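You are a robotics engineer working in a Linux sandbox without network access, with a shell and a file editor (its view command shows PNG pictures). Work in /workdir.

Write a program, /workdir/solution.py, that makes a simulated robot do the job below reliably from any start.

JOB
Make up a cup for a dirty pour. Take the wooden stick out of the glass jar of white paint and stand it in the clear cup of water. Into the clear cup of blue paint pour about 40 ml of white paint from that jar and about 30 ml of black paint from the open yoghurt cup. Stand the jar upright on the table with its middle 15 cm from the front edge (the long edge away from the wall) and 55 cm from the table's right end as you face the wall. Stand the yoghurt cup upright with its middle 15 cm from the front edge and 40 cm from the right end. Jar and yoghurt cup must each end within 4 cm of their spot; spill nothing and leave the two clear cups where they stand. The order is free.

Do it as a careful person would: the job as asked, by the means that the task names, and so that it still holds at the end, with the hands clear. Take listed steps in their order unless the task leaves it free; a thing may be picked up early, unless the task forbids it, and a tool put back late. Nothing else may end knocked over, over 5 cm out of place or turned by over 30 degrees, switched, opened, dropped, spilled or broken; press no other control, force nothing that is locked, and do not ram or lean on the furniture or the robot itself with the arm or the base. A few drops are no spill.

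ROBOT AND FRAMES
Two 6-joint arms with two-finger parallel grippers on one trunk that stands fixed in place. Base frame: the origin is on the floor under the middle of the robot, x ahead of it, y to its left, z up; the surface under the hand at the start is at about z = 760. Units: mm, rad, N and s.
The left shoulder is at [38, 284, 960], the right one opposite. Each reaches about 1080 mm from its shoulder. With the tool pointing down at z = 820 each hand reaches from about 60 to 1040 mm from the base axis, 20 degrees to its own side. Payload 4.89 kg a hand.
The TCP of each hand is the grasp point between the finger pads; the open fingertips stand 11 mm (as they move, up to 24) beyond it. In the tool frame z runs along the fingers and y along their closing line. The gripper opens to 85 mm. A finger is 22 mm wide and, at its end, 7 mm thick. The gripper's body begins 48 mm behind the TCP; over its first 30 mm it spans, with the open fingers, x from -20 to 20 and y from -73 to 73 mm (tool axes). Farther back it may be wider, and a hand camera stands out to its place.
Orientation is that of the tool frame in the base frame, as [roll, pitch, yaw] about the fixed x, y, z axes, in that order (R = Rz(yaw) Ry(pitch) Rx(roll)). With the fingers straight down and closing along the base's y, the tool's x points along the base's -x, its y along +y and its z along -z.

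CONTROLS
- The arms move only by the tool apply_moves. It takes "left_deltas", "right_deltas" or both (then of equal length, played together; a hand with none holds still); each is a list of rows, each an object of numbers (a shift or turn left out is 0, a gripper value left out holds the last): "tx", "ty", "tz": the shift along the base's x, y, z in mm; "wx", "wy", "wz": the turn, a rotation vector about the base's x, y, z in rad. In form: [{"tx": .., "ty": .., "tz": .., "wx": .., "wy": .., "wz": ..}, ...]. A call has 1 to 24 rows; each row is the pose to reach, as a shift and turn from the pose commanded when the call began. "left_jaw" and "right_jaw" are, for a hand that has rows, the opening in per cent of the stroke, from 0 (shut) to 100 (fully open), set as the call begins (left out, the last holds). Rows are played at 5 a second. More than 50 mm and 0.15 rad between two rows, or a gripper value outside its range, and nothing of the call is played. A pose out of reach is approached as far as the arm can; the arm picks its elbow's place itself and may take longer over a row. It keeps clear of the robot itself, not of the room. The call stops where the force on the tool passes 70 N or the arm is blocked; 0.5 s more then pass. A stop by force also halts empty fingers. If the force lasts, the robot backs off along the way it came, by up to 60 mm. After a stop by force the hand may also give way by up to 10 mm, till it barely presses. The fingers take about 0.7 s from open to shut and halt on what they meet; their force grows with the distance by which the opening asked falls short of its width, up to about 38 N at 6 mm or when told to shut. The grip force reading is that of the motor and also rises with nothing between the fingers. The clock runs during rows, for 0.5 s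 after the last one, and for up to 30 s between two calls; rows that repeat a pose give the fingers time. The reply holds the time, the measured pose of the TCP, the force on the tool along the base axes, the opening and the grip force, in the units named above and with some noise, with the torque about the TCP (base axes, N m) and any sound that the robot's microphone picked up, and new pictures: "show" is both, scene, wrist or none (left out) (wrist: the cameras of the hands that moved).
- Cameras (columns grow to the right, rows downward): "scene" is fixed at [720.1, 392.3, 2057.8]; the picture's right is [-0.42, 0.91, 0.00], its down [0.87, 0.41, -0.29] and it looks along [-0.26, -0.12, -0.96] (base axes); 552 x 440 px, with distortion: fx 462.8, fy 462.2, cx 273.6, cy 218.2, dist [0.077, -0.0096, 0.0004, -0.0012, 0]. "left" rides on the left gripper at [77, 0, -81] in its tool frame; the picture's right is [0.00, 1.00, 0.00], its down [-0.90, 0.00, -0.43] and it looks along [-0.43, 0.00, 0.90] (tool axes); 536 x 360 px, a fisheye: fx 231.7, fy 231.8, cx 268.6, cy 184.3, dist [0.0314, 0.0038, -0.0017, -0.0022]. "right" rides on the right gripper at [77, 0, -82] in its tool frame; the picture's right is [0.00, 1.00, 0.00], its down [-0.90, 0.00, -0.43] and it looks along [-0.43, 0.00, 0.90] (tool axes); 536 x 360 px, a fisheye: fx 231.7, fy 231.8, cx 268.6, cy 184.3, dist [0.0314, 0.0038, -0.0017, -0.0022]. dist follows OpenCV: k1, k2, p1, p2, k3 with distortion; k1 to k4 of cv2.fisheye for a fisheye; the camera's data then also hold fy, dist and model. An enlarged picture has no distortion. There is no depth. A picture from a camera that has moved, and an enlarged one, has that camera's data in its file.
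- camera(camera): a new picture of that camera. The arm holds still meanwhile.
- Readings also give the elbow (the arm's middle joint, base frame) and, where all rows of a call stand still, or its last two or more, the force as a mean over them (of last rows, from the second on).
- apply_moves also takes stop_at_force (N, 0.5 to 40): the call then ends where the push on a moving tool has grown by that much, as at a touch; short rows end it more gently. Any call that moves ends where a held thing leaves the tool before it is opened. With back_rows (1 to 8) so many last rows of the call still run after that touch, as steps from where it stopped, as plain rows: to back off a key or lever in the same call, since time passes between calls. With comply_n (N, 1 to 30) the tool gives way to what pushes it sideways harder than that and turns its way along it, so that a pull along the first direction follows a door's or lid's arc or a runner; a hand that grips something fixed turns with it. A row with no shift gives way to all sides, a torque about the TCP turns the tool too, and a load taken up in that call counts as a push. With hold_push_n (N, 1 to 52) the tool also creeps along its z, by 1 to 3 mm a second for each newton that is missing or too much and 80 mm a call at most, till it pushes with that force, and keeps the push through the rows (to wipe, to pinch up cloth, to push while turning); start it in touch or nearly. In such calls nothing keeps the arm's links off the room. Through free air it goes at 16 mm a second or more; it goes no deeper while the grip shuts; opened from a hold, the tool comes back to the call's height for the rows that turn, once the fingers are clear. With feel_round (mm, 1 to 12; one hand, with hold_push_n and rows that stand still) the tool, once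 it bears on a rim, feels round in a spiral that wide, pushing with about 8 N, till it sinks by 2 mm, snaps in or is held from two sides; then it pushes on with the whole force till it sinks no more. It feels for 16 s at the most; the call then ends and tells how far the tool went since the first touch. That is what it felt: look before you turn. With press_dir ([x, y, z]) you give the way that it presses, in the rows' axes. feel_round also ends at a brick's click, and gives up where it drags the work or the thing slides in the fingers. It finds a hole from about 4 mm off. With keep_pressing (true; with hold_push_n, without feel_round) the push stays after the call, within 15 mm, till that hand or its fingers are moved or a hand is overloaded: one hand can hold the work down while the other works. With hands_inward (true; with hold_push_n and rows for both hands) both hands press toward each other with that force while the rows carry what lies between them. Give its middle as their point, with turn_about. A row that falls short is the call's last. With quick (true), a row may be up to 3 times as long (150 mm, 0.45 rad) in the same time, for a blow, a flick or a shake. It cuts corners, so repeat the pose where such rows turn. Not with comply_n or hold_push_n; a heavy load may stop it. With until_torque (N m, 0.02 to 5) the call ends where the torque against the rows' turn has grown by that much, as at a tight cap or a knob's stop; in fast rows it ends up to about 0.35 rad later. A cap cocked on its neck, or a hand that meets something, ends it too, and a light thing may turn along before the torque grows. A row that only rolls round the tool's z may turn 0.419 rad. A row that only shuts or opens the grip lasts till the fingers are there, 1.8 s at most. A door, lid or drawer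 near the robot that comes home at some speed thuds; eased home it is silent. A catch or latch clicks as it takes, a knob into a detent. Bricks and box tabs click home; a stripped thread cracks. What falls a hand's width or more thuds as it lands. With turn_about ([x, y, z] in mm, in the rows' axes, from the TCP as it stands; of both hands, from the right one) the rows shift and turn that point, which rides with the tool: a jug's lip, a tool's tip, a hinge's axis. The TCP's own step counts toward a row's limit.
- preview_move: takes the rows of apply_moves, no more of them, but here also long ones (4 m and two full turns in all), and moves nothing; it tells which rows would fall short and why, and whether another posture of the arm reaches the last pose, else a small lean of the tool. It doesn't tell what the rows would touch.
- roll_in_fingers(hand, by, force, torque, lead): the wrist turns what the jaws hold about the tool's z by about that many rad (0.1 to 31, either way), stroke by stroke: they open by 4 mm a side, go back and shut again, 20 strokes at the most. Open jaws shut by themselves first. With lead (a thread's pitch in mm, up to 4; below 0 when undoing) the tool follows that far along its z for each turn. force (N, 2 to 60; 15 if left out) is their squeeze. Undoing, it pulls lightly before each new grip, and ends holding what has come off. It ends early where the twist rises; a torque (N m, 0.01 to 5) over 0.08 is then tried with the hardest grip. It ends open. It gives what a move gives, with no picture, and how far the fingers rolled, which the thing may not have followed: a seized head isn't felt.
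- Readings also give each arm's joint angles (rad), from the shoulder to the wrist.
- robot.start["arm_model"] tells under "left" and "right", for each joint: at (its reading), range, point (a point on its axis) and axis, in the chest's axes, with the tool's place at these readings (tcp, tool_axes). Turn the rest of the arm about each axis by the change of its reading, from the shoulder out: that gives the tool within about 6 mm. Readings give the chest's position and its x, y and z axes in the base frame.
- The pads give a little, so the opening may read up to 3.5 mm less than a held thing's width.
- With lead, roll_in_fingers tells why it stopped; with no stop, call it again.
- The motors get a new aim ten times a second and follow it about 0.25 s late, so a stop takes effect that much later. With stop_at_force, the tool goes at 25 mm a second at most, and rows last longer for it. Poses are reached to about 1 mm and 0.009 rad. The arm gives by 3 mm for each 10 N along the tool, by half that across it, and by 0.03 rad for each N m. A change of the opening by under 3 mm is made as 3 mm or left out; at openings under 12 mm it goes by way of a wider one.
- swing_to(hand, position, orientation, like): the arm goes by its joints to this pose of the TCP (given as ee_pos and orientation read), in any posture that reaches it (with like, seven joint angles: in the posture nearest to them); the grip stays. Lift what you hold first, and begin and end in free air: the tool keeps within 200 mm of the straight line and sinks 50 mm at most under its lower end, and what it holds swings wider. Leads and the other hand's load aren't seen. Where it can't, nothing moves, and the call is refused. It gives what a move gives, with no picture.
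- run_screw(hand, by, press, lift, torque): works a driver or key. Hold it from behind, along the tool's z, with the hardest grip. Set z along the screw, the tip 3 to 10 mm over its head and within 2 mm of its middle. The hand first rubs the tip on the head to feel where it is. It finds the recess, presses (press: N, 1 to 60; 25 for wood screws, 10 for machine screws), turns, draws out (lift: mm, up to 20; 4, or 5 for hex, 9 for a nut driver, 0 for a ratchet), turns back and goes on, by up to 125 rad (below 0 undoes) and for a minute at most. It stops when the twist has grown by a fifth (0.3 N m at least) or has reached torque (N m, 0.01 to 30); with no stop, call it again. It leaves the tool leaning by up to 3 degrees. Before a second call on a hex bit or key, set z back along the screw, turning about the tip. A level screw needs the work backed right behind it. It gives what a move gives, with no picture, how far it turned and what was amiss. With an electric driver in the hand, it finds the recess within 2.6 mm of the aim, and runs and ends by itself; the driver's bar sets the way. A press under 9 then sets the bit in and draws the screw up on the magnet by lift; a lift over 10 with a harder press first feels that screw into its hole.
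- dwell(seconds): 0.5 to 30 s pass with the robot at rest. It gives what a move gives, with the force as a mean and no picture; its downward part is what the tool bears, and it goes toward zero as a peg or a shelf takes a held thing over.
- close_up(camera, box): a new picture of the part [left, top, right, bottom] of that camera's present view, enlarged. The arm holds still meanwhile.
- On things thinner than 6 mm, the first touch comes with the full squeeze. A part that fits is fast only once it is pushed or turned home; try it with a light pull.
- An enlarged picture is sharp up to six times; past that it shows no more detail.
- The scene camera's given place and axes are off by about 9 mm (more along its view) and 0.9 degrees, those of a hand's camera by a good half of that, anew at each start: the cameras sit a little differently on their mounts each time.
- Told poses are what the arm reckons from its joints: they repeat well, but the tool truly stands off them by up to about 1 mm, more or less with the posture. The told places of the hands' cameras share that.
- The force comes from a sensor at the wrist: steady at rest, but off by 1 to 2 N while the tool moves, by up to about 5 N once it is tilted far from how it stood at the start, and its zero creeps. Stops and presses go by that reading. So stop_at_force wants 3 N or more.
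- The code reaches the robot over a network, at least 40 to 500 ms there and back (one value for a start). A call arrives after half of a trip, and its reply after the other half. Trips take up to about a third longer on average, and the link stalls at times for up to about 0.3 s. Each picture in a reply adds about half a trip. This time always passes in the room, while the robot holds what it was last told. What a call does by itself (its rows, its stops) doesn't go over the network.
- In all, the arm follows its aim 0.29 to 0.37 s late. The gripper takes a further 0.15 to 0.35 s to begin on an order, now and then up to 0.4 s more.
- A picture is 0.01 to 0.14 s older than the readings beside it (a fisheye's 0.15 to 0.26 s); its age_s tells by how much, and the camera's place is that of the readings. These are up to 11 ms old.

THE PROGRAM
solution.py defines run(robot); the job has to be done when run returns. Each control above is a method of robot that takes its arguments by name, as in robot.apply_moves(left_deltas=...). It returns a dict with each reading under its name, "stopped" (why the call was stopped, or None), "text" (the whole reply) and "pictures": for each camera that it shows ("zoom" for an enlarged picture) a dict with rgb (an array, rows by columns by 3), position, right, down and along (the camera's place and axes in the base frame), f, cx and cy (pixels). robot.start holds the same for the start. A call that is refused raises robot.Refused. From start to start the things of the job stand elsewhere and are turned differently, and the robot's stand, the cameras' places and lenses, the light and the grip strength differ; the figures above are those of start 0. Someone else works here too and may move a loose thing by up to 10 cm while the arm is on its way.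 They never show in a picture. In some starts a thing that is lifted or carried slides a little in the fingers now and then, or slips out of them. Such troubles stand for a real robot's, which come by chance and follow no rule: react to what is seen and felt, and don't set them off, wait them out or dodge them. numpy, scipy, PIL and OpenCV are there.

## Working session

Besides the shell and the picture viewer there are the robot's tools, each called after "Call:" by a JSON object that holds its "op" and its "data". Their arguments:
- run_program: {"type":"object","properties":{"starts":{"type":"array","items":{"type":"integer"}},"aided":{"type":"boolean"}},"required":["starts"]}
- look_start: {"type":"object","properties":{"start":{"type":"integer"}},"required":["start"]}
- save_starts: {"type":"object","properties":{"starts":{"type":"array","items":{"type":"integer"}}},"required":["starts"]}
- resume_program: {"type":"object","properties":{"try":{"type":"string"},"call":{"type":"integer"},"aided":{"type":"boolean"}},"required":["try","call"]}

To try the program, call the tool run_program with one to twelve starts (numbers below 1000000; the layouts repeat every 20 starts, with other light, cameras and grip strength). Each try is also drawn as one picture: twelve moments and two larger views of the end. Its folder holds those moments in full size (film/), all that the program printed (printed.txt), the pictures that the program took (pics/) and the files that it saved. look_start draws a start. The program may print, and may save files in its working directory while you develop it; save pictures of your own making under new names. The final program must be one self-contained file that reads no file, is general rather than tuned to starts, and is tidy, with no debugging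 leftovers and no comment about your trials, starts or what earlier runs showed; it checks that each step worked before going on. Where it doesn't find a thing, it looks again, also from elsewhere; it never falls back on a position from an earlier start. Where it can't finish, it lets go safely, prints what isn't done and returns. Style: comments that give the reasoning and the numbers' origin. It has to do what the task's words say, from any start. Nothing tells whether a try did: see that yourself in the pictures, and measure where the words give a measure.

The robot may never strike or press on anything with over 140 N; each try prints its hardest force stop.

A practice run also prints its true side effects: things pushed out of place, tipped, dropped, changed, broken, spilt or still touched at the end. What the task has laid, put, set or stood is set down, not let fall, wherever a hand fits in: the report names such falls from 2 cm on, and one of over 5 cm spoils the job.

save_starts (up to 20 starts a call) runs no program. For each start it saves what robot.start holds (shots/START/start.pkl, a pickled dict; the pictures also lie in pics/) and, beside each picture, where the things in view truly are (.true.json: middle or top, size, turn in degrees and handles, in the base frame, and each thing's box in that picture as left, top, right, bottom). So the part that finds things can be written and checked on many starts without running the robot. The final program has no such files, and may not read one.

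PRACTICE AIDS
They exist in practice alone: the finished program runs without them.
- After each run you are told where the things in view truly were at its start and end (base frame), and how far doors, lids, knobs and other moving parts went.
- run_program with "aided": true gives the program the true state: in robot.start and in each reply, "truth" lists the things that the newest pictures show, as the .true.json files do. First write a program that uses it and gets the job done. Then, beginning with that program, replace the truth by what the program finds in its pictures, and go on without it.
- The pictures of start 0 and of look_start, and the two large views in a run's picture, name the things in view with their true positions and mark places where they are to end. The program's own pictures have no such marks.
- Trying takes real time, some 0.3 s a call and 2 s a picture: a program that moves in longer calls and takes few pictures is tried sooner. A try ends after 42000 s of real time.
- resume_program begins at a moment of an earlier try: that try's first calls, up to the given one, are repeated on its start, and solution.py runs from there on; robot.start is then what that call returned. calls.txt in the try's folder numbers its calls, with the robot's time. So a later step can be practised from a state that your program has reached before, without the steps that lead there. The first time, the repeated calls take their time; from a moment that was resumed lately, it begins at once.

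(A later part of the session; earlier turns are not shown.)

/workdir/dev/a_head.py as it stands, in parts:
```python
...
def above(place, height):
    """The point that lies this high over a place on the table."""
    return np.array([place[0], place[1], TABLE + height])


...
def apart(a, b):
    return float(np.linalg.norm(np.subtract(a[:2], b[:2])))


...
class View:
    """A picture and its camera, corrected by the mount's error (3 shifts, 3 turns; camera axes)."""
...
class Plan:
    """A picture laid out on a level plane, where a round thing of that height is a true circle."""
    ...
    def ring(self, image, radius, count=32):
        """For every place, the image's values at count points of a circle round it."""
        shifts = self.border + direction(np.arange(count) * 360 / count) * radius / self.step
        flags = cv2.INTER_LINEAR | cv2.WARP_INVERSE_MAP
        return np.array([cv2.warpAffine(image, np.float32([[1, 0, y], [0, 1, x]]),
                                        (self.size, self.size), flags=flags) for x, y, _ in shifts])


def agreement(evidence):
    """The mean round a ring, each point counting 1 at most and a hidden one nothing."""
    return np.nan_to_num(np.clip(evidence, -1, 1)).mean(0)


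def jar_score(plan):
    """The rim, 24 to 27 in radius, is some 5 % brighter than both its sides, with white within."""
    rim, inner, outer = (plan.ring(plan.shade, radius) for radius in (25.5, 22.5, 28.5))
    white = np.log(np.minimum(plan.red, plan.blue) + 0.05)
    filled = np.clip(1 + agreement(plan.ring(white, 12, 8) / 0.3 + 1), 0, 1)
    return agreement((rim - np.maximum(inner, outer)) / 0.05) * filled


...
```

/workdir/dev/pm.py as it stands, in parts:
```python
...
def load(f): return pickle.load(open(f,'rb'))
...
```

```bash
cd /workdir && cat dev/h2.py && sed -n 1,40p dev/t8.py && cat dev/pm.py && cat dev/t10.py && nproc && free -g
```

```text
import glob,pickle,time,json,re,numpy as np
exec(open('/workdir/dev/a_head.py').read()); exec(open('/workdir/dev/b_move.py').read())
from pm import show
np.set_printoptions(precision=2,suppress=True,linewidth=160)
def pic(f):
    j=json.load(open(f[:-4]+'.json')); P={k:(np.array(v) if isinstance(v,list) else v) for k,v in j.items()}
    P['rgb']=cv2.imread(f)[...,::-1].copy(); return P
def err(run,side):
    P=pic(sorted(glob.glob(f'{run}/pics/*_{side}.png'))[1]); A=np.column_stack([P['right'],P['down'],P['along']])
    M=np.array([[0,1,0],[-.9021,0,-.4316],[-.4316,0,.9021]]); R=A@M
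    return mount_error(P,P['position']-R@np.array([77,0,-81.5]),R,85.2)[0]
def rect(v,m,half=50,step=.5):
    s=np.arange(-half,half,step); X=m+lattice(s,s,[0]).reshape(len(s),len(s),3)
    col=v.colours(); return np.dstack([v.sample(col[...,k],X) for k in range(3)])*200
import glob,pickle,time,numpy as np
exec(open('a_head.py').read())
np.set_printoptions(precision=2,suppress=True,linewidth=160)
RUNS=[f'/workdir/runs/009_start{s}' for s in (1,2,3,5,8,11,16,19)]
def L(run,tag): return pickle.load(open(sorted(glob.glob(f'{run}/p???_{tag}.pkl'))[0],'rb'))
TH={'paint jar':Thing('j',jar_score,84,.25,33,84),'yoghurt cup':Thing('y',yoghurt_score,56,.55,39,56),'cup of blue':Thing('b',blue_score,33,.4,37,81),'mixing cup':Thing('w',water_score,45,.3,37,81)}
for run in RUNS:
    P=L(run,'cal_right'); e,q=mount_error(P,*P['pose']['right'],P['opening']['right'])
    PL=L(run,'cal_left'); el,ql=mount_error(PL,*PL['pose']['left'],PL['opening']['left'])
    V=lambda t:View(L(run,t),e); c=lambda k,t='sv0':np.array(L(run,t)['truth'][k]['centre'][:2])
    print(run[-7:],e[:3],q,ql,table_corner(View(P,e)))
    o=[]
    for k,tags in (('paint jar',('st0','st1')),('yoghurt cup',('ypre',)),('cup of blue',('sv0',)),('mixing cup',('sw0','sw1'))):
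        xy,s=TH[k].locate([V(t) for t in tags],c(k)+[20,30],130); o.append(f'{xy-c(k)} {s:.2f}')
    print('  ',*o)
    print('  ',[round(flange_heading(V(t),above(TH['yoghurt cup'].locate([V(t)],c('yoghurt cup',t),10)[0],56)),1) for t in ('ypre','st1','sv2','yset')],L(run,'yset')['truth']['yoghurt cup']['yaw'])
    fit_stick([V('st0'),V('st1')],above(c('paint jar'),84),24)
    print('   level',[paint_level(View(L(run,t),el),c('cup of blue'),12,70) for t in ('jo0','yo0')])
import sys,pickle,cv2,numpy as np
def load(f): return pickle.load(open(f,'rb'))
def show(ims,cols,w=None,names=None,out='/workdir/view/m.png'):
    o=[]
    for i,im in enumerate(ims):
        im=np.ascontiguousarray(np.clip(im,0,255).astype(np.uint8))
        if im.ndim==2: im=np.dstack([im]*3)
        im=np.ascontiguousarray(im[...,::-1])
        if w: s=w/im.shape[1]; im=cv2.resize(im,None,fx=s,fy=s,interpolation=cv2.INTER_AREA if s<1 else cv2.INTER_CUBIC)
        if names: cv2.putText(im,names[i][-40:],(4,14),0,.45,(0,0,255),1)
        o.append(im)
    h=max(i.shape[0] for i in o); W=max(i.shape[1] for i in o)
    o=[cv2.copyMakeBorder(i,0,h-i.shape[0],0,W-i.shape[1],0) for i in o]
    while len(o)%cols: o.append(o[0]*0)
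    cv2.imwrite(out,np.vstack([np.hstack(o[i:i+cols]) for i in range(0,len(o),cols)]))
if __name__=='__main__':
    fs=sys.argv[3:]
    show([load(f)['rgb'] for f in fs],int(sys.argv[1]),int(sys.argv[2]),['/'.join(f.split('/')[-2:]) for f in fs])
from h2 import *
ims=[];D=[]
for s,c,c0 in ((6,(480,2),(793,89)),(7,(428,-6),(743,90)),(9,(476,2),(793,89)),(10,(474,4),(793,89))):
    run=f'/workdir/runs/010_start{s}'; e=err(run,'right'); print(e[:3]); vs=[]
    for f in sorted(glob.glob(run+'/pics/*_right.png')):
        v=View(pic(f),e)
        if abs(v.position[2]-1050)<5 and apart(v.position,c)<110 and int(f.split('/')[-1][:3])>100: vs.append(v); D.append((v,np.array(c,float)))
        if abs(v.position[2]-1050)<5 and apart(v.position,c0)<110 and int(f.split('/')[-1][:3])<60: D.append((v,np.array(c0,float)))
    ims+=[rect(v,above(c,84),step=.3) for v in (vs*2)[:4]]
RUNS=[f'/workdir/runs/009_start{s}' for s in (1,2,3,5,8,11,16,19)]
def L(run,tag): return pickle.load(open(sorted(glob.glob(f'{run}/p???_{tag}.pkl'))[0],'rb'))
for run in RUNS:
    P=L(run,'cal_right'); e,q=mount_error(P,*P['pose']['right'],P['opening']['right'])
    for t in ('sv2','sv3','st0','st1','stpre','jpre','jset'):
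        P=L(run,t); D.append((View({k:v for k,v in P.items() if k not in('truth',)},e),np.array(P['truth']['paint jar']['centre'][:2])))
pickle.dump([(v.picture,v.position,v.axes,c) for v,c in D],open('jar_set.pkl','wb')); print(len(D))
show(ims,4)
2
               total        used        free      shared  buff/cache   available
Mem:               3           0           3           0           0           3
Swap:              0           0           0
```

```bash
cd /workdir && cat runs/010_start6/printed.txt | cut -c1-220 && ls runs/010_start6 && ls runs/010_start6/pics | head -100
```

```text
mount [-4.1  0.5 -7.2] 1.0
mount [-1.9  1.8 -5.2] 1.0
corner 0.8441668853759767 0.9585681915283203
corner (array([ 328.9, -549.6,  760. ]), np.float64(0.0))
survey [('cup of blue paint', array([ 662.2, -197. ]), 0.65), ('cup of water', array([551.9, 175.3]), 0.98), ('jar', array([793.4,  89.3]), 0.82), ('yoghurt cup', array([919.8,  50.9]), 0.96)]
close cup of water [551.4 175.3] 0.97
close jar [792.   89.9] 0.85
stick [ -3.4 -22.  261.6  59.6  47.3] 1.0
still jar [1.2 0.4] 0.86
grip 1.5 24.6
here cup of water [1.  0.7] 0.97
STOP 51.0 [552.8 176.2 905.2] stopped in row 9 (right hand): the force on the tool changed by as much as was asked; the 
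stick length 142.20000000000005
close cup of water [552.  175.9] 0.7
stick [ -4.4 -31.8 261.5  55.3  47.1] 1.09
close jar [792.4  89.4] 0.94
PREVIEW ['stopped', 'text', 'every row is in reach', 'pictures'] every row is in reach
approach (50, 49) 44.795805703091105
still jar [ 0.1 -0. ] 0.73
at [ 0.  -0.2 -1.9] 0.55
grip 64.4 30.8
hold [-0.5 -0.9 -1. ] 0.58 64.4
here cup of blue paint [-0.4 -0.7] 0.49
hold [-0.5 -0.4 -0.1] 0.55 64.4
ready [-0.4 -0.3] 0.64
level 34.099999999999916
solution.py:877: RuntimeWarning: divide by zero encountered in scalar divide
  flow, then, had = max(0.0, (has - had) / (now - then)), now, has
  t 104.3 tilt 31.5 level 34.00 ml -0.3 flow 0.0
  t 104.3 tilt 33.0 level 34.10 ml 0.0 flow inf
  after (104.3, np.float64(-0.26109496174491653))
  after (104.3, np.float64(-0.5219490685142318))
  settled 34.10000000000017 7.105427357601002e-13
  t 104.3 tilt 32.5 level 34.00 ml -0.3 flow inf
  after (104.3, np.float64(9.947598300641403e-13))
  after (104.3, np.float64(-0.26109496174427704))
  settled 34.100000000000385 1.2505552149377763e-12
  t 104.3 tilt 32.0 level 34.10 ml 0.0 flow inf
  after (104.3, np.float64(-0.2610949617437939))
  after (104.3, np.float64(1.6910917111090384e-12))
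  settled 34.0000000000006 -0.2610949617435665
PREVIEW ['stopped', 'text', 'every row is in reach', 'pictures'] every row is in reach
approach (70, 49) 136.81946321550143
hold [ 0.1 -0.3 -2.4] 0.49 64.4
STOP 158.2 [478.1  -2.8 813.4] stopped in row 12 (right hand): the force on the tool changed by as much as was asked; the
touch True [ 0.2  0.1 -3.1]
close jar [479.7   2.3] 0.56
jar: -0 ml poured, 2 mm off its spot
close yoghurt cup [920.1  50.4] 0.95
flats [np.float64(58.239343358571595), np.float64(53.54931786242578)] 55.894330610498685
PREVIEW ['stopped', 'text', 'every row is in reach', 'pictures'] every row is in reach
approach (np.float64(53.894330610498685), 49) 206.89027834296414
still yoghurt cup [-0.6  0. ] 1.0
at [-0.1  0.3  1.4] 0.77
grip 61.6 12.6
hold [ 0.5  0.7 -2.5] 0.77 61.6
here cup of blue paint [ 0.2 -0. ] 0.51
hold [-0.2 -0.1 -0. ] 0.77 61.6
ready [0.2 0. ] 0.83
level 34.19999999999992
  t 206.0 tilt 31.5 level 34.10 ml -0.3 flow inf
  after (206.0, np.float64(-0.5224308896097227))
  after (206.0, np.float64(-0.522430889609609))
  settled 34.00000000000013 -0.5224308896095238
  t 206.0 tilt 31.0 level 34.10 ml -0.3 flow inf
  after (206.0, np.float64(-0.5224308896091827))
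  after (206.0, np.float64(-0.5224308896090264))
  settled 34.00000000000034 -0.5224308896089696
  t 206.0 tilt 30.5 level 34.10 ml -0.3 flow inf
  after (206.0, np.float64(-0.5224308896086285))
  after (206.0, np.float64(-0.26133592786315774))
  settled 34.100000000000556 -0.2613359278630014
PREVIEW ['stopped', 'text', 'every row is in reach', 'pictures'] every row is in reach
approach (70, 49) 81.64429286719943
hold [0.1 0.5 0.5] 0.77 61.6
STOP 257.6 [ 479.7 -146.9  810.8] stopped in row 11 (right hand): the force on the tool changed by as much as was asked; the
touch True [-0.   0.7 -1.5]
close yoghurt cup [ 478.7 -150.1] 0.93
yoghurt cup: -0 ml poured, 1 mm off its spot
calls.txt
film
film.png
pics
printed.txt
solution.py
000_left.json
000_left.png
000_right.json
000_right.png
000_scene.json
000_scene.png
002_left.json
002_left.png
004_right.json
004_right.png
008_right.json
008_right.png
011_right.json
011_right.png
013_right.json
013_right.png
016_right.json
016_right.png
018_right.json
018_right.png
020_right.json
020_right.png
023_right.json
023_right.png
025_right.json
025_right.png
028_right.json
028_right.png
035_right.json
035_right.png
048_right.json
048_right.png
050_right.json
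050_right.png
052_right.json
052_right.png
055_right.json
055_right.png
059_right.json
059_right.png
062_right.json
062_right.png
068_right.json
068_right.png
069_right.json
069_right.png
074_right.json
074_right.png
075_right.json
075_right.png
080_left.json
080_left.png
081_zoom.json
081_zoom.png
082_zoom.json
082_zoom.png
083_zoom.json
083_zoom.png
084_zoom.json
084_zoom.png
086_zoom.json
086_zoom.png
088_zoom.json
088_zoom.png
092_zoom.json
092_zoom.png
094_zoom.json
094_zoom.png
097_zoom.json
097_zoom.png
099_zoom.json
099_zoom.png
101_zoom.json
101_zoom.png
104_zoom.json
104_zoom.png
107_zoom.json
107_zoom.png
109_zoom.json
109_zoom.png
111_zoom.json
111_zoom.png
113_zoom.json
113_zoom.png
117_zoom.json
117_zoom.png
119_zoom.json
119_zoom.png
122_zoom.json
122_zoom.png
130_right.json
130_right.png
138_right.json
138_right.png
141_right.json
141_right.png
143_right.json
143_right.png
145_right.json
145_right.png
```

```bash
cd /workdir/dev && cat > t11.py <<'EOF'
from h2 import *
D=pickle.load(open('jar_set.pkl','rb'))
def mk(p,pos,ax):
    v=View(p,np.zeros(6)); v.position=pos; v.axes=ax; return v
V=[(mk(p,pos,ax),c) for p,pos,ax,c in D]
def white(plan):
    w = np.log(np.minimum(plan.red, plan.blue) + 0.05)
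    return np.clip(1 + agreement(plan.ring(w, 12, 8) / 0.3 + 1), 0, 1)
def s0(plan): return jar_score(plan)
def s1(plan):
    rim, inner, outer = (plan.ring(plan.shade, r) for r in (25.5, 22.5, 28.5))
    return agreement((rim-(inner+outer)/2)/0.05)*white(plan)
def s2(plan):
    rim, inner, outer = (plan.ring(plan.shade, r) for r in (25.5, 22.5, 28.5))
    e=np.clip((rim-inner)/.06,-1,1)+np.clip((rim-outer)/.06,-1,1)
    return agreement(e/2)*white(plan)
def s3(plan):
    rim, inner, outer = (plan.ring(plan.shade, r) for r in (25.5, 22.5, 28))
    e=np.clip((rim-inner)/.05,-1,1)+np.clip((rim-outer)/.05,-1,1)
    return agreement(e/1.5)*white(plan)
def s4(plan):
    rim, inner, outer = (plan.ring(plan.shade, r) for r in (25.5, 23, 28))
    e=np.clip((rim-inner)/.04,-1,1)+np.clip((rim-outer)/.04,-1,1)
    return agreement(e/2)*white(plan)
S=[s0,s1,s2,s3,s4]
R=[]
for v,c in V:
    row=[]
    big=Plan(v,above(v.position,84),300,1.5); fine=Plan(v,above(c,84),5,.4)
    far=np.linalg.norm(big.places[...,:2]-c,axis=-1)
    for s in S:
        b=s(big); f=s(fine); i=np.unravel_index(f.argmax(),f.shape)
        row+=[b[far<6].max() if (far<6).any() else np.nan,f.max(),b[far>12].max(),apart(fine.places[i],c)]
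    R.append(row); print(f'{apart(v.position,c):4.0f} {v.position[2]-760:4.0f}',' | '.join(' '.join(f'{x:.2f}' for x in row[k:k+3])+f' {row[k+3]:.1f}' for k in range(0,len(row),4)))
EOF
time python3 t11.py
```

```text
  74  295 0.77 0.87 0.19 2.3 | 0.98 1.00 0.76 3.1 | 0.86 0.93 0.28 2.3 | 0.92 0.96 0.38 2.6 | 0.85 0.94 0.32 2.3
  77  295 0.30 0.38 0.16 3.7 | 0.98 1.00 0.45 4.0 | 0.63 0.68 0.26 3.7 | 0.77 0.81 0.28 4.1 | 0.68 0.72 0.23 4.1
  60  294 -0.13 0.01 0.12 1.4 | 0.88 0.95 0.32 1.6 | 0.43 0.50 0.18 1.3 | 0.54 0.63 0.23 1.6 | 0.46 0.56 0.19 1.3
   7  295 -0.41 -0.01 0.03 2.0 | 0.97 0.99 0.32 1.6 | 0.32 0.49 0.21 2.0 | 0.38 0.60 0.24 2.0 | 0.38 0.65 0.22 2.0
  73  293 0.66 0.84 0.18 2.9 | 0.93 0.98 0.64 3.1 | 0.83 0.91 0.32 2.7 | 0.87 0.95 0.42 2.6 | 0.84 0.95 0.38 2.9
  57  292 0.70 0.85 0.11 1.6 | 0.99 0.99 0.55 2.4 | 0.81 0.91 0.35 1.6 | 0.84 0.93 0.37 2.0 | 0.78 0.89 0.35 1.6
  77  292 0.63 0.88 0.17 3.0 | 1.00 1.00 0.66 2.5 | 0.81 0.92 0.32 3.0 | 0.88 0.99 0.41 3.0 | 0.82 0.97 0.38 3.0
  55  292 0.51 0.91 0.15 1.6 | 0.97 1.00 0.67 1.6 | 0.74 0.94 0.37 1.6 | 0.82 0.99 0.37 1.6 | 0.76 0.99 0.35 1.6
  79  292 0.39 0.60 0.14 2.9 | 1.00 1.00 0.46 2.9 | 0.68 0.78 0.23 2.9 | 0.80 0.87 0.32 3.2 | 0.72 0.83 0.28 3.2
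  58  292 -0.06 0.14 0.16 1.4 | 0.95 0.97 0.33 0.9 | 0.47 0.55 0.25 1.4 | 0.60 0.67 0.28 1.4 | 0.52 0.62 0.22 1.4
 100  293 0.56 0.67 0.12 2.9 | 1.00 1.00 0.40 2.4 | 0.76 0.82 0.29 2.9 | 0.88 0.92 0.32 3.1 | 0.81 0.86 0.28 2.9
  11  292 0.17 0.78 0.09 2.0 | 0.94 1.00 0.35 2.3 | 0.57 0.88 0.28 2.2 | 0.62 0.93 0.35 2.2 | 0.60 0.95 0.28 2.2
 103  371 0.54 0.83 0.11 1.2 | 0.89 0.96 0.56 1.8 | 0.75 0.89 0.35 1.2 | 0.81 0.90 0.37 1.2 | 0.72 0.88 0.32 1.2
 250  372 0.81 0.83 0.12 4.4 | 0.93 0.99 0.57 3.2 | 0.89 0.90 0.28 4.0 | 0.90 0.92 0.36 4.0 | 0.88 0.90 0.26 4.4
  76  291 0.88 0.87 0.16 0.8 | 0.95 1.00 0.68 1.4 | 0.93 0.93 0.38 0.8 | 0.97 0.97 0.40 1.4 | 0.97 0.97 0.37 1.4
  57  292 0.63 0.82 0.17 1.1 | 0.92 1.00 0.51 1.7 | 0.79 0.91 0.38 1.1 | 0.83 0.96 0.39 0.6 | 0.81 0.91 0.36 0.6
 149  254 0.63 0.69 0.09 1.3 | 0.74 0.84 0.50 1.2 | 0.67 0.76 0.27 1.3 | 0.69 0.77 0.31 1.4 | 0.68 0.76 0.26 1.3
  68  241 0.50 0.71 0.19 2.0 | 0.99 1.00 0.47 1.8 | 0.74 0.85 0.30 2.0 | 0.78 0.88 0.38 2.0 | 0.75 0.86 0.31 2.0
  69  241 0.37 0.74 0.08 1.7 | 0.96 1.00 0.44 1.3 | 0.67 0.86 0.24 1.7 | 0.78 0.91 0.26 1.8 | 0.67 0.88 0.22 1.7
  50  374 0.33 0.76 0.09 1.3 | 0.96 1.00 0.41 1.4 | 0.57 0.84 0.25 1.3 | 0.66 0.93 0.30 1.3 | 0.57 0.82 0.25 1.3
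 247  374 0.79 0.81 0.09 0.9 | 0.86 0.88 0.75 1.4 | 0.83 0.85 0.37 0.9 | 0.85 0.88 0.44 1.3 | 0.84 0.83 0.38 0.8
  75  294 0.49 0.77 0.18 0.6 | 0.91 0.93 0.63 1.3 | 0.68 0.86 0.37 0.6 | 0.74 0.88 0.48 0.8 | 0.67 0.88 0.43 0.9
  52  293 0.76 0.91 0.22 0.9 | 0.98 1.00 0.64 1.6 | 0.88 0.95 0.31 0.9 | 0.92 0.97 0.35 0.9 | 0.89 0.96 0.30 0.8
 153  253 0.50 0.59 0.12 1.2 | 0.67 0.77 0.47 2.0 | 0.59 0.64 0.25 1.6 | 0.59 0.67 0.31 1.6 | 0.59 0.64 0.26 1.6
  64  246 0.61 0.82 0.09 0.8 | 0.95 1.00 0.40 1.2 | 0.79 0.91 0.28 0.8 | 0.84 0.92 0.31 0.8 | 0.77 0.91 0.30 0.4
  63  244 0.43 0.62 0.07 2.0 | 1.00 1.00 0.43 2.0 | 0.70 0.80 0.25 2.0 | 0.80 0.87 0.30 2.4 | 0.76 0.84 0.24 2.0
 100  372 0.68 0.75 0.05 2.0 | 0.86 0.98 0.56 2.8 | 0.81 0.84 0.30 2.0 | 0.89 0.90 0.31 2.0 | 0.76 0.85 0.29 2.0
 244  371 0.86 0.91 0.12 3.1 | 0.94 0.94 0.74 2.4 | 0.90 0.93 0.35 3.1 | 0.94 0.97 0.47 3.2 | 0.88 0.95 0.38 2.9
  71  292 0.55 0.78 0.16 2.4 | 0.90 0.97 0.71 2.8 | 0.76 0.87 0.35 2.4 | 0.83 0.91 0.45 2.4 | 0.76 0.91 0.41 2.4
  57  291 0.62 0.76 0.20 2.7 | 0.99 1.00 0.59 2.9 | 0.81 0.88 0.37 2.3 | 0.85 0.92 0.37 2.7 | 0.82 0.90 0.35 2.3
 146  255 0.51 0.58 0.17 1.4 | 0.84 0.85 0.45 0.6 | 0.69 0.71 0.28 0.9 | 0.70 0.73 0.32 0.6 | 0.70 0.72 0.28 0.8
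  63  243 0.62 0.78 0.13 2.4 | 1.00 1.00 0.40 2.8 | 0.81 0.89 0.28 2.4 | 0.84 0.91 0.32 2.7 | 0.82 0.90 0.30 2.5
  64  242 0.28 0.52 0.10 2.5 | 0.98 1.00 0.50 2.0 | 0.62 0.74 0.29 2.5 | 0.78 0.82 0.34 2.7 | 0.65 0.78 0.29 2.4
 100  365 0.45 0.84 0.13 2.8 | 0.95 0.97 0.45 3.6 | 0.71 0.91 0.26 2.8 | 0.74 0.94 0.26 2.8 | 0.67 0.92 0.23 2.8
 249  366 0.57 0.70 0.14 2.6 | 0.94 0.94 0.53 2.3 | 0.75 0.82 0.25 2.6 | 0.81 0.85 0.33 2.6 | 0.74 0.80 0.26 2.6
  75  285 0.67 0.90 0.14 2.7 | 0.99 1.00 0.62 2.8 | 0.83 0.94 0.34 2.9 | 0.90 0.97 0.36 2.4 | 0.83 0.97 0.35 2.5
  55  286 0.61 0.77 0.18 2.4 | 0.96 1.00 0.62 2.4 | 0.76 0.89 0.34 2.4 | 0.81 0.93 0.40 2.4 | 0.77 0.91 0.33 2.4
 146  248 0.69 0.80 0.16 2.2 | 0.94 0.93 0.47 1.3 | 0.84 0.88 0.25 1.4 | 0.84 0.87 0.30 1.6 | 0.78 0.85 0.24 1.8
  63  237 0.66 0.76 0.16 3.1 | 0.98 0.99 0.41 2.8 | 0.82 0.88 0.27 3.1 | 0.88 0.91 0.29 2.8 | 0.85 0.89 0.27 2.8
  63  237 0.51 0.73 0.11 3.1 | 1.00 1.00 0.49 3.0 | 0.73 0.84 0.22 3.1 | 0.88 0.94 0.29 3.4 | 0.82 0.90 0.21 3.1
 120  375 0.28 0.57 0.28 2.4 | 0.83 0.91 0.64 3.6 | 0.55 0.76 0.40 2.8 | 0.60 0.81 0.40 2.8 | 0.51 0.75 0.39 2.4
 194  376 0.75 0.91 0.19 2.5 | 0.94 0.95 0.61 3.6 | 0.87 0.95 0.30 3.0 | 0.91 0.96 0.40 3.4 | 0.84 0.95 0.35 3.0
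  71  294 0.43 0.86 0.19 2.5 | 0.92 0.97 0.57 2.9 | 0.70 0.91 0.35 2.5 | 0.76 0.94 0.41 2.7 | 0.65 0.93 0.39 2.5
  63  295 0.40 0.77 0.16 2.4 | 1.00 1.00 0.59 2.2 | 0.68 0.89 0.36 2.4 | 0.74 0.95 0.38 2.5 | 0.67 0.90 0.34 2.0
 145  261 0.65 0.76 0.12 2.0 | 0.85 0.94 0.42 1.6 | 0.76 0.85 0.23 2.0 | 0.78 0.86 0.29 2.0 | 0.69 0.86 0.25 2.0
  66  246 0.53 0.88 0.13 2.9 | 0.99 1.00 0.45 2.7 | 0.77 0.94 0.30 2.7 | 0.80 0.97 0.35 2.9 | 0.76 0.95 0.31 2.9
  66  246 0.62 0.85 0.11 2.8 | 1.00 1.00 0.44 2.8 | 0.80 0.91 0.26 2.8 | 0.87 0.97 0.32 2.5 | 0.83 0.95 0.25 2.8
  42  367 0.62 0.91 0.05 1.8 | 0.97 1.00 0.47 1.6 | 0.78 0.95 0.25 1.8 | 0.82 0.98 0.29 1.8 | 0.73 0.96 0.24 2.2
 299  368 0.44 0.71 0.12 3.0 | 0.93 0.94 0.73 3.3 | 0.70 0.81 0.39 3.0 | 0.74 0.87 0.48 2.7 | 0.65 0.77 0.36 2.5
  71  289 0.83 0.89 0.16 1.7 | 0.91 0.99 0.59 1.8 | 0.90 0.94 0.29 1.7 | 0.92 0.97 0.31 1.7 | 0.90 0.96 0.31 1.7
  56  289 0.79 0.94 0.13 2.0 | 1.00 1.00 0.58 2.2 | 0.89 0.96 0.34 2.0 | 0.92 0.99 0.37 2.0 | 0.90 0.98 0.35 2.0
 147  250 0.67 0.90 0.10 0.0 | 0.90 0.94 0.50 0.9 | 0.81 0.93 0.25 0.0 | 0.87 0.94 0.29 0.4 | 0.77 0.90 0.26 0.0
  60  240 0.40 0.79 0.13 2.0 | 1.00 1.00 0.46 2.4 | 0.70 0.89 0.31 1.6 | 0.76 0.93 0.34 2.0 | 0.66 0.91 0.30 1.6
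  64  241 0.47 0.61 0.12 1.6 | 1.00 1.00 0.51 1.4 | 0.71 0.79 0.32 1.3 | 0.84 0.86 0.33 1.6 | 0.77 0.82 0.31 1.6
 110  365 0.25 0.59 0.10 2.8 | 0.87 0.92 0.61 2.9 | 0.60 0.77 0.41 2.8 | 0.64 0.79 0.39 2.8 | 0.53 0.74 0.36 2.8
 302  365 0.41 0.51 0.11 2.0 | 0.91 0.92 0.72 1.3 | 0.68 0.75 0.29 1.6 | 0.70 0.78 0.38 1.6 | 0.62 0.72 0.26 2.3
  77  285 0.79 0.85 0.13 1.6 | 0.98 1.00 0.58 2.5 | 0.89 0.92 0.33 2.0 | 0.93 0.94 0.40 2.0 | 0.90 0.94 0.36 2.0
  51  285 0.85 0.90 0.17 2.9 | 0.96 1.00 0.66 3.2 | 0.92 0.94 0.35 2.9 | 0.94 0.95 0.37 2.9 | 0.94 0.94 0.36 2.3
 150  245 0.29 0.32 0.08 1.6 | 0.47 0.49 0.48 2.8 | 0.39 0.41 0.27 1.8 | 0.40 0.42 0.29 2.2 | 0.39 0.41 0.26 1.6
  62  236 0.31 0.55 0.16 2.5 | 0.91 1.00 0.46 2.9 | 0.66 0.77 0.29 2.5 | 0.69 0.82 0.31 2.7 | 0.65 0.79 0.26 2.5
  63  236 0.32 0.59 0.10 2.3 | 0.97 1.00 0.40 1.6 | 0.65 0.78 0.22 2.3 | 0.78 0.89 0.26 2.2 | 0.65 0.83 0.22 2.2
 104  374 0.45 0.68 0.06 2.9 | 0.90 0.94 0.61 3.9 | 0.63 0.82 0.30 2.9 | 0.65 0.86 0.34 3.0 | 0.65 0.79 0.29 2.9
 245  374 0.37 0.59 0.09 3.2 | 0.94 0.94 0.55 3.6 | 0.65 0.76 0.23 3.2 | 0.73 0.82 0.32 3.2 | 0.55 0.69 0.26 3.2
  72  293 0.63 0.85 0.19 0.9 | 0.89 0.99 0.80 1.3 | 0.79 0.90 0.37 0.9 | 0.84 0.95 0.44 0.9 | 0.82 0.91 0.38 1.1
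  60  293 0.74 0.80 0.15 2.8 | 1.00 1.00 0.59 2.8 | 0.86 0.89 0.34 2.6 | 0.93 0.95 0.39 2.8 | 0.85 0.92 0.33 2.6
 147  258 0.50 0.74 0.11 1.4 | 0.83 0.85 0.47 2.0 | 0.69 0.79 0.24 1.4 | 0.70 0.81 0.30 1.4 | 0.65 0.75 0.24 1.4
  65  245 0.53 0.80 0.22 1.3 | 0.96 0.99 0.42 1.7 | 0.73 0.88 0.32 1.3 | 0.78 0.93 0.30 1.3 | 0.75 0.92 0.27 1.3
  67  245 0.35 0.47 0.10 2.4 | 1.00 1.00 0.47 2.0 | 0.66 0.72 0.28 2.0 | 0.77 0.82 0.34 2.4 | 0.70 0.77 0.26 2.4
real	0m35.050s
user	0m39.305s
sys	0m7.170s
```

```bash
cd /workdir/dev && cat > t11.py <<'EOF'
from h2 import *
D=pickle.load(open('jar_set.pkl','rb'))
def mk(p,pos,ax):
    v=View(p,np.zeros(6)); v.position=pos; v.axes=ax; return v
V=[(mk(p,pos,ax),c) for p,pos,ax,c in D]
def white(plan):
    w = np.log(np.minimum(plan.red, plan.blue) + 0.05)
    return np.clip(1 + agreement(plan.ring(w, 12, 8) / 0.3 + 1), 0, 1)
def mkS(tol,sc,rr,mode=0):
    def s(plan):
        key=rr
        if not hasattr(plan,'c'): plan.c={}
        if key not in plan.c: plan.c[key]=[plan.ring(plan.shade, r) for r in rr]+[white(plan)]
        rim, inner, outer, w = plan.c[key]
        if mode==0: e=np.minimum(rim-(inner+outer)/2, rim-np.maximum(inner,outer)+tol)/sc
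        else: e=(rim-(inner+outer)/2)/(sc+tol*np.abs(inner-outer))
        return agreement(e)*w
    s.name=f'{tol} {sc} {rr} {mode}'
    return s
S=[mkS(t,sc,rr) for rr in ((25.5,22.5,28.5),(25.5,22.8,28.2)) for t in (.03,.05,.08) for sc in (.05,.08)]+[mkS(t,sc,(25.5,22.5,28.5),1) for t in (.5,1,2) for sc in (.04,.07)]
R=[]
for v,c in V:
    row=[]
    big=Plan(v,above(v.position,84),300,1.5); fine=Plan(v,above(c,84),5,.4)
    far=np.linalg.norm(big.places[...,:2]-c,axis=-1)
    for s in S:
        b=s(big); f=s(fine); i=np.unravel_index(f.argmax(),f.shape)
        row.append([b[far<6].max() if (far<6).any() else np.nan,f.max(),b[far>12].max(),apart(fine.places[i],c)])
    R.append(row)
R=np.array(R); R=np.delete(R,59,0) if False else R
for k,s in enumerate(S):
    r=R[:,k]; print(s.name,'coarse',np.sort(r[:,0])[[0,1,2,34]],'fine',np.sort(r[:,1])[[0,1,2,34]],'false',np.sort(r[:,2])[[34,-3,-2,-1]],'margin',np.sort(r[:,0]-r[:,2])[[0,1,2,34]])
EOF
time python3 t11.py
```

```text
0.03 0.05 (25.5, 22.5, 28.5) 0 coarse [0.11 0.31 0.33 0.73] fine [0.36 0.45 0.47 0.88] false [0.23 0.3  0.31 0.34] margin [-0.06  0.11  0.12  0.5 ]
0.03 0.08 (25.5, 22.5, 28.5) 0 coarse [0.09 0.24 0.27 0.66] fine [0.32 0.36 0.37 0.84] false [0.19 0.27 0.29 0.32] margin [-0.05  0.07  0.09  0.47]
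0.05 0.05 (25.5, 22.5, 28.5) 0 coarse [0.34 0.43 0.49 0.82] fine [0.4  0.63 0.67 0.92] false [0.3  0.43 0.45 0.51] margin [0.1  0.12 0.14 0.51]
0.05 0.08 (25.5, 22.5, 28.5) 0 coarse [0.32 0.33 0.45 0.77] fine [0.38 0.51 0.55 0.89] false [0.23 0.35 0.36 0.38] margin [0.13 0.15 0.16 0.5 ]
0.08 0.05 (25.5, 22.5, 28.5) 0 coarse [0.39 0.59 0.61 0.87] fine [0.44 0.7  0.76 0.94] false [0.38 0.54 0.59 0.62] margin [0.05 0.07 0.1  0.46]
0.08 0.08 (25.5, 22.5, 28.5) 0 coarse [0.36 0.58 0.59 0.85] fine [0.43 0.69 0.72 0.93] false [0.32 0.45 0.48 0.51] margin [0.1  0.15 0.18 0.51]
0.03 0.05 (25.5, 22.8, 28.2) 0 coarse [0.25 0.31 0.34 0.72] fine [0.36 0.5  0.51 0.89] false [0.21 0.28 0.3  0.31] margin [0.1  0.1  0.1  0.52]
0.03 0.08 (25.5, 22.8, 28.2) 0 coarse [0.18 0.27 0.31 0.67] fine [0.35 0.36 0.43 0.85] false [0.17 0.25 0.28 0.29] margin [0.05 0.09 0.11 0.48]
0.05 0.05 (25.5, 22.8, 28.2) 0 coarse [0.34 0.45 0.48 0.81] fine [0.39 0.65 0.68 0.91] false [0.28 0.42 0.46 0.46] margin [0.11 0.12 0.15 0.51]
0.05 0.08 (25.5, 22.8, 28.2) 0 coarse [0.31 0.41 0.43 0.76] fine [0.38 0.54 0.58 0.9 ] false [0.21 0.33 0.35 0.36] margin [0.13 0.17 0.18 0.52]
0.08 0.05 (25.5, 22.8, 28.2) 0 coarse [0.37 0.58 0.58 0.87] fine [0.43 0.68 0.76 0.95] false [0.36 0.55 0.57 0.62] margin [0.05 0.11 0.12 0.48]
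0.08 0.08 (25.5, 22.8, 28.2) 0 coarse [0.36 0.55 0.57 0.84] fine [0.42 0.68 0.73 0.93] false [0.3  0.44 0.45 0.5 ] margin [0.11 0.12 0.19 0.54]
0.5 0.04 (25.5, 22.5, 28.5) 1 coarse [0.41 0.58 0.6  0.86] fine [0.43 0.69 0.69 0.93] false [0.36 0.53 0.54 0.59] margin [0.07 0.21 0.24 0.46]
0.5 0.07 (25.5, 22.5, 28.5) 1 coarse [0.38 0.49 0.51 0.79] fine [0.42 0.59 0.63 0.89] false [0.31 0.46 0.47 0.5 ] margin [0.07 0.27 0.29 0.48]
1 0.04 (25.5, 22.5, 28.5) 1 coarse [0.34 0.35 0.38 0.65] fine [0.38 0.43 0.45 0.76] false [0.26 0.36 0.37 0.38] margin [0.1  0.14 0.17 0.37]
1 0.07 (25.5, 22.5, 28.5) 1 coarse [0.31 0.33 0.34 0.62] fine [0.37 0.39 0.4  0.72] false [0.24 0.32 0.33 0.35] margin [0.1  0.14 0.2  0.37]
2 0.04 (25.5, 22.5, 28.5) 1 coarse [0.19 0.22 0.25 0.43] fine [0.24 0.27 0.28 0.51] false [0.2  0.27 0.29 0.29] margin [0.04 0.08 0.09 0.22]
2 0.07 (25.5, 22.5, 28.5) 1 coarse [0.17 0.2  0.24 0.42] fine [0.22 0.25 0.27 0.49] false [0.18 0.26 0.26 0.28] margin [0.04 0.08 0.09 0.21]
real	0m49.671s
user	0m45.351s
sys	0m8.829s
```

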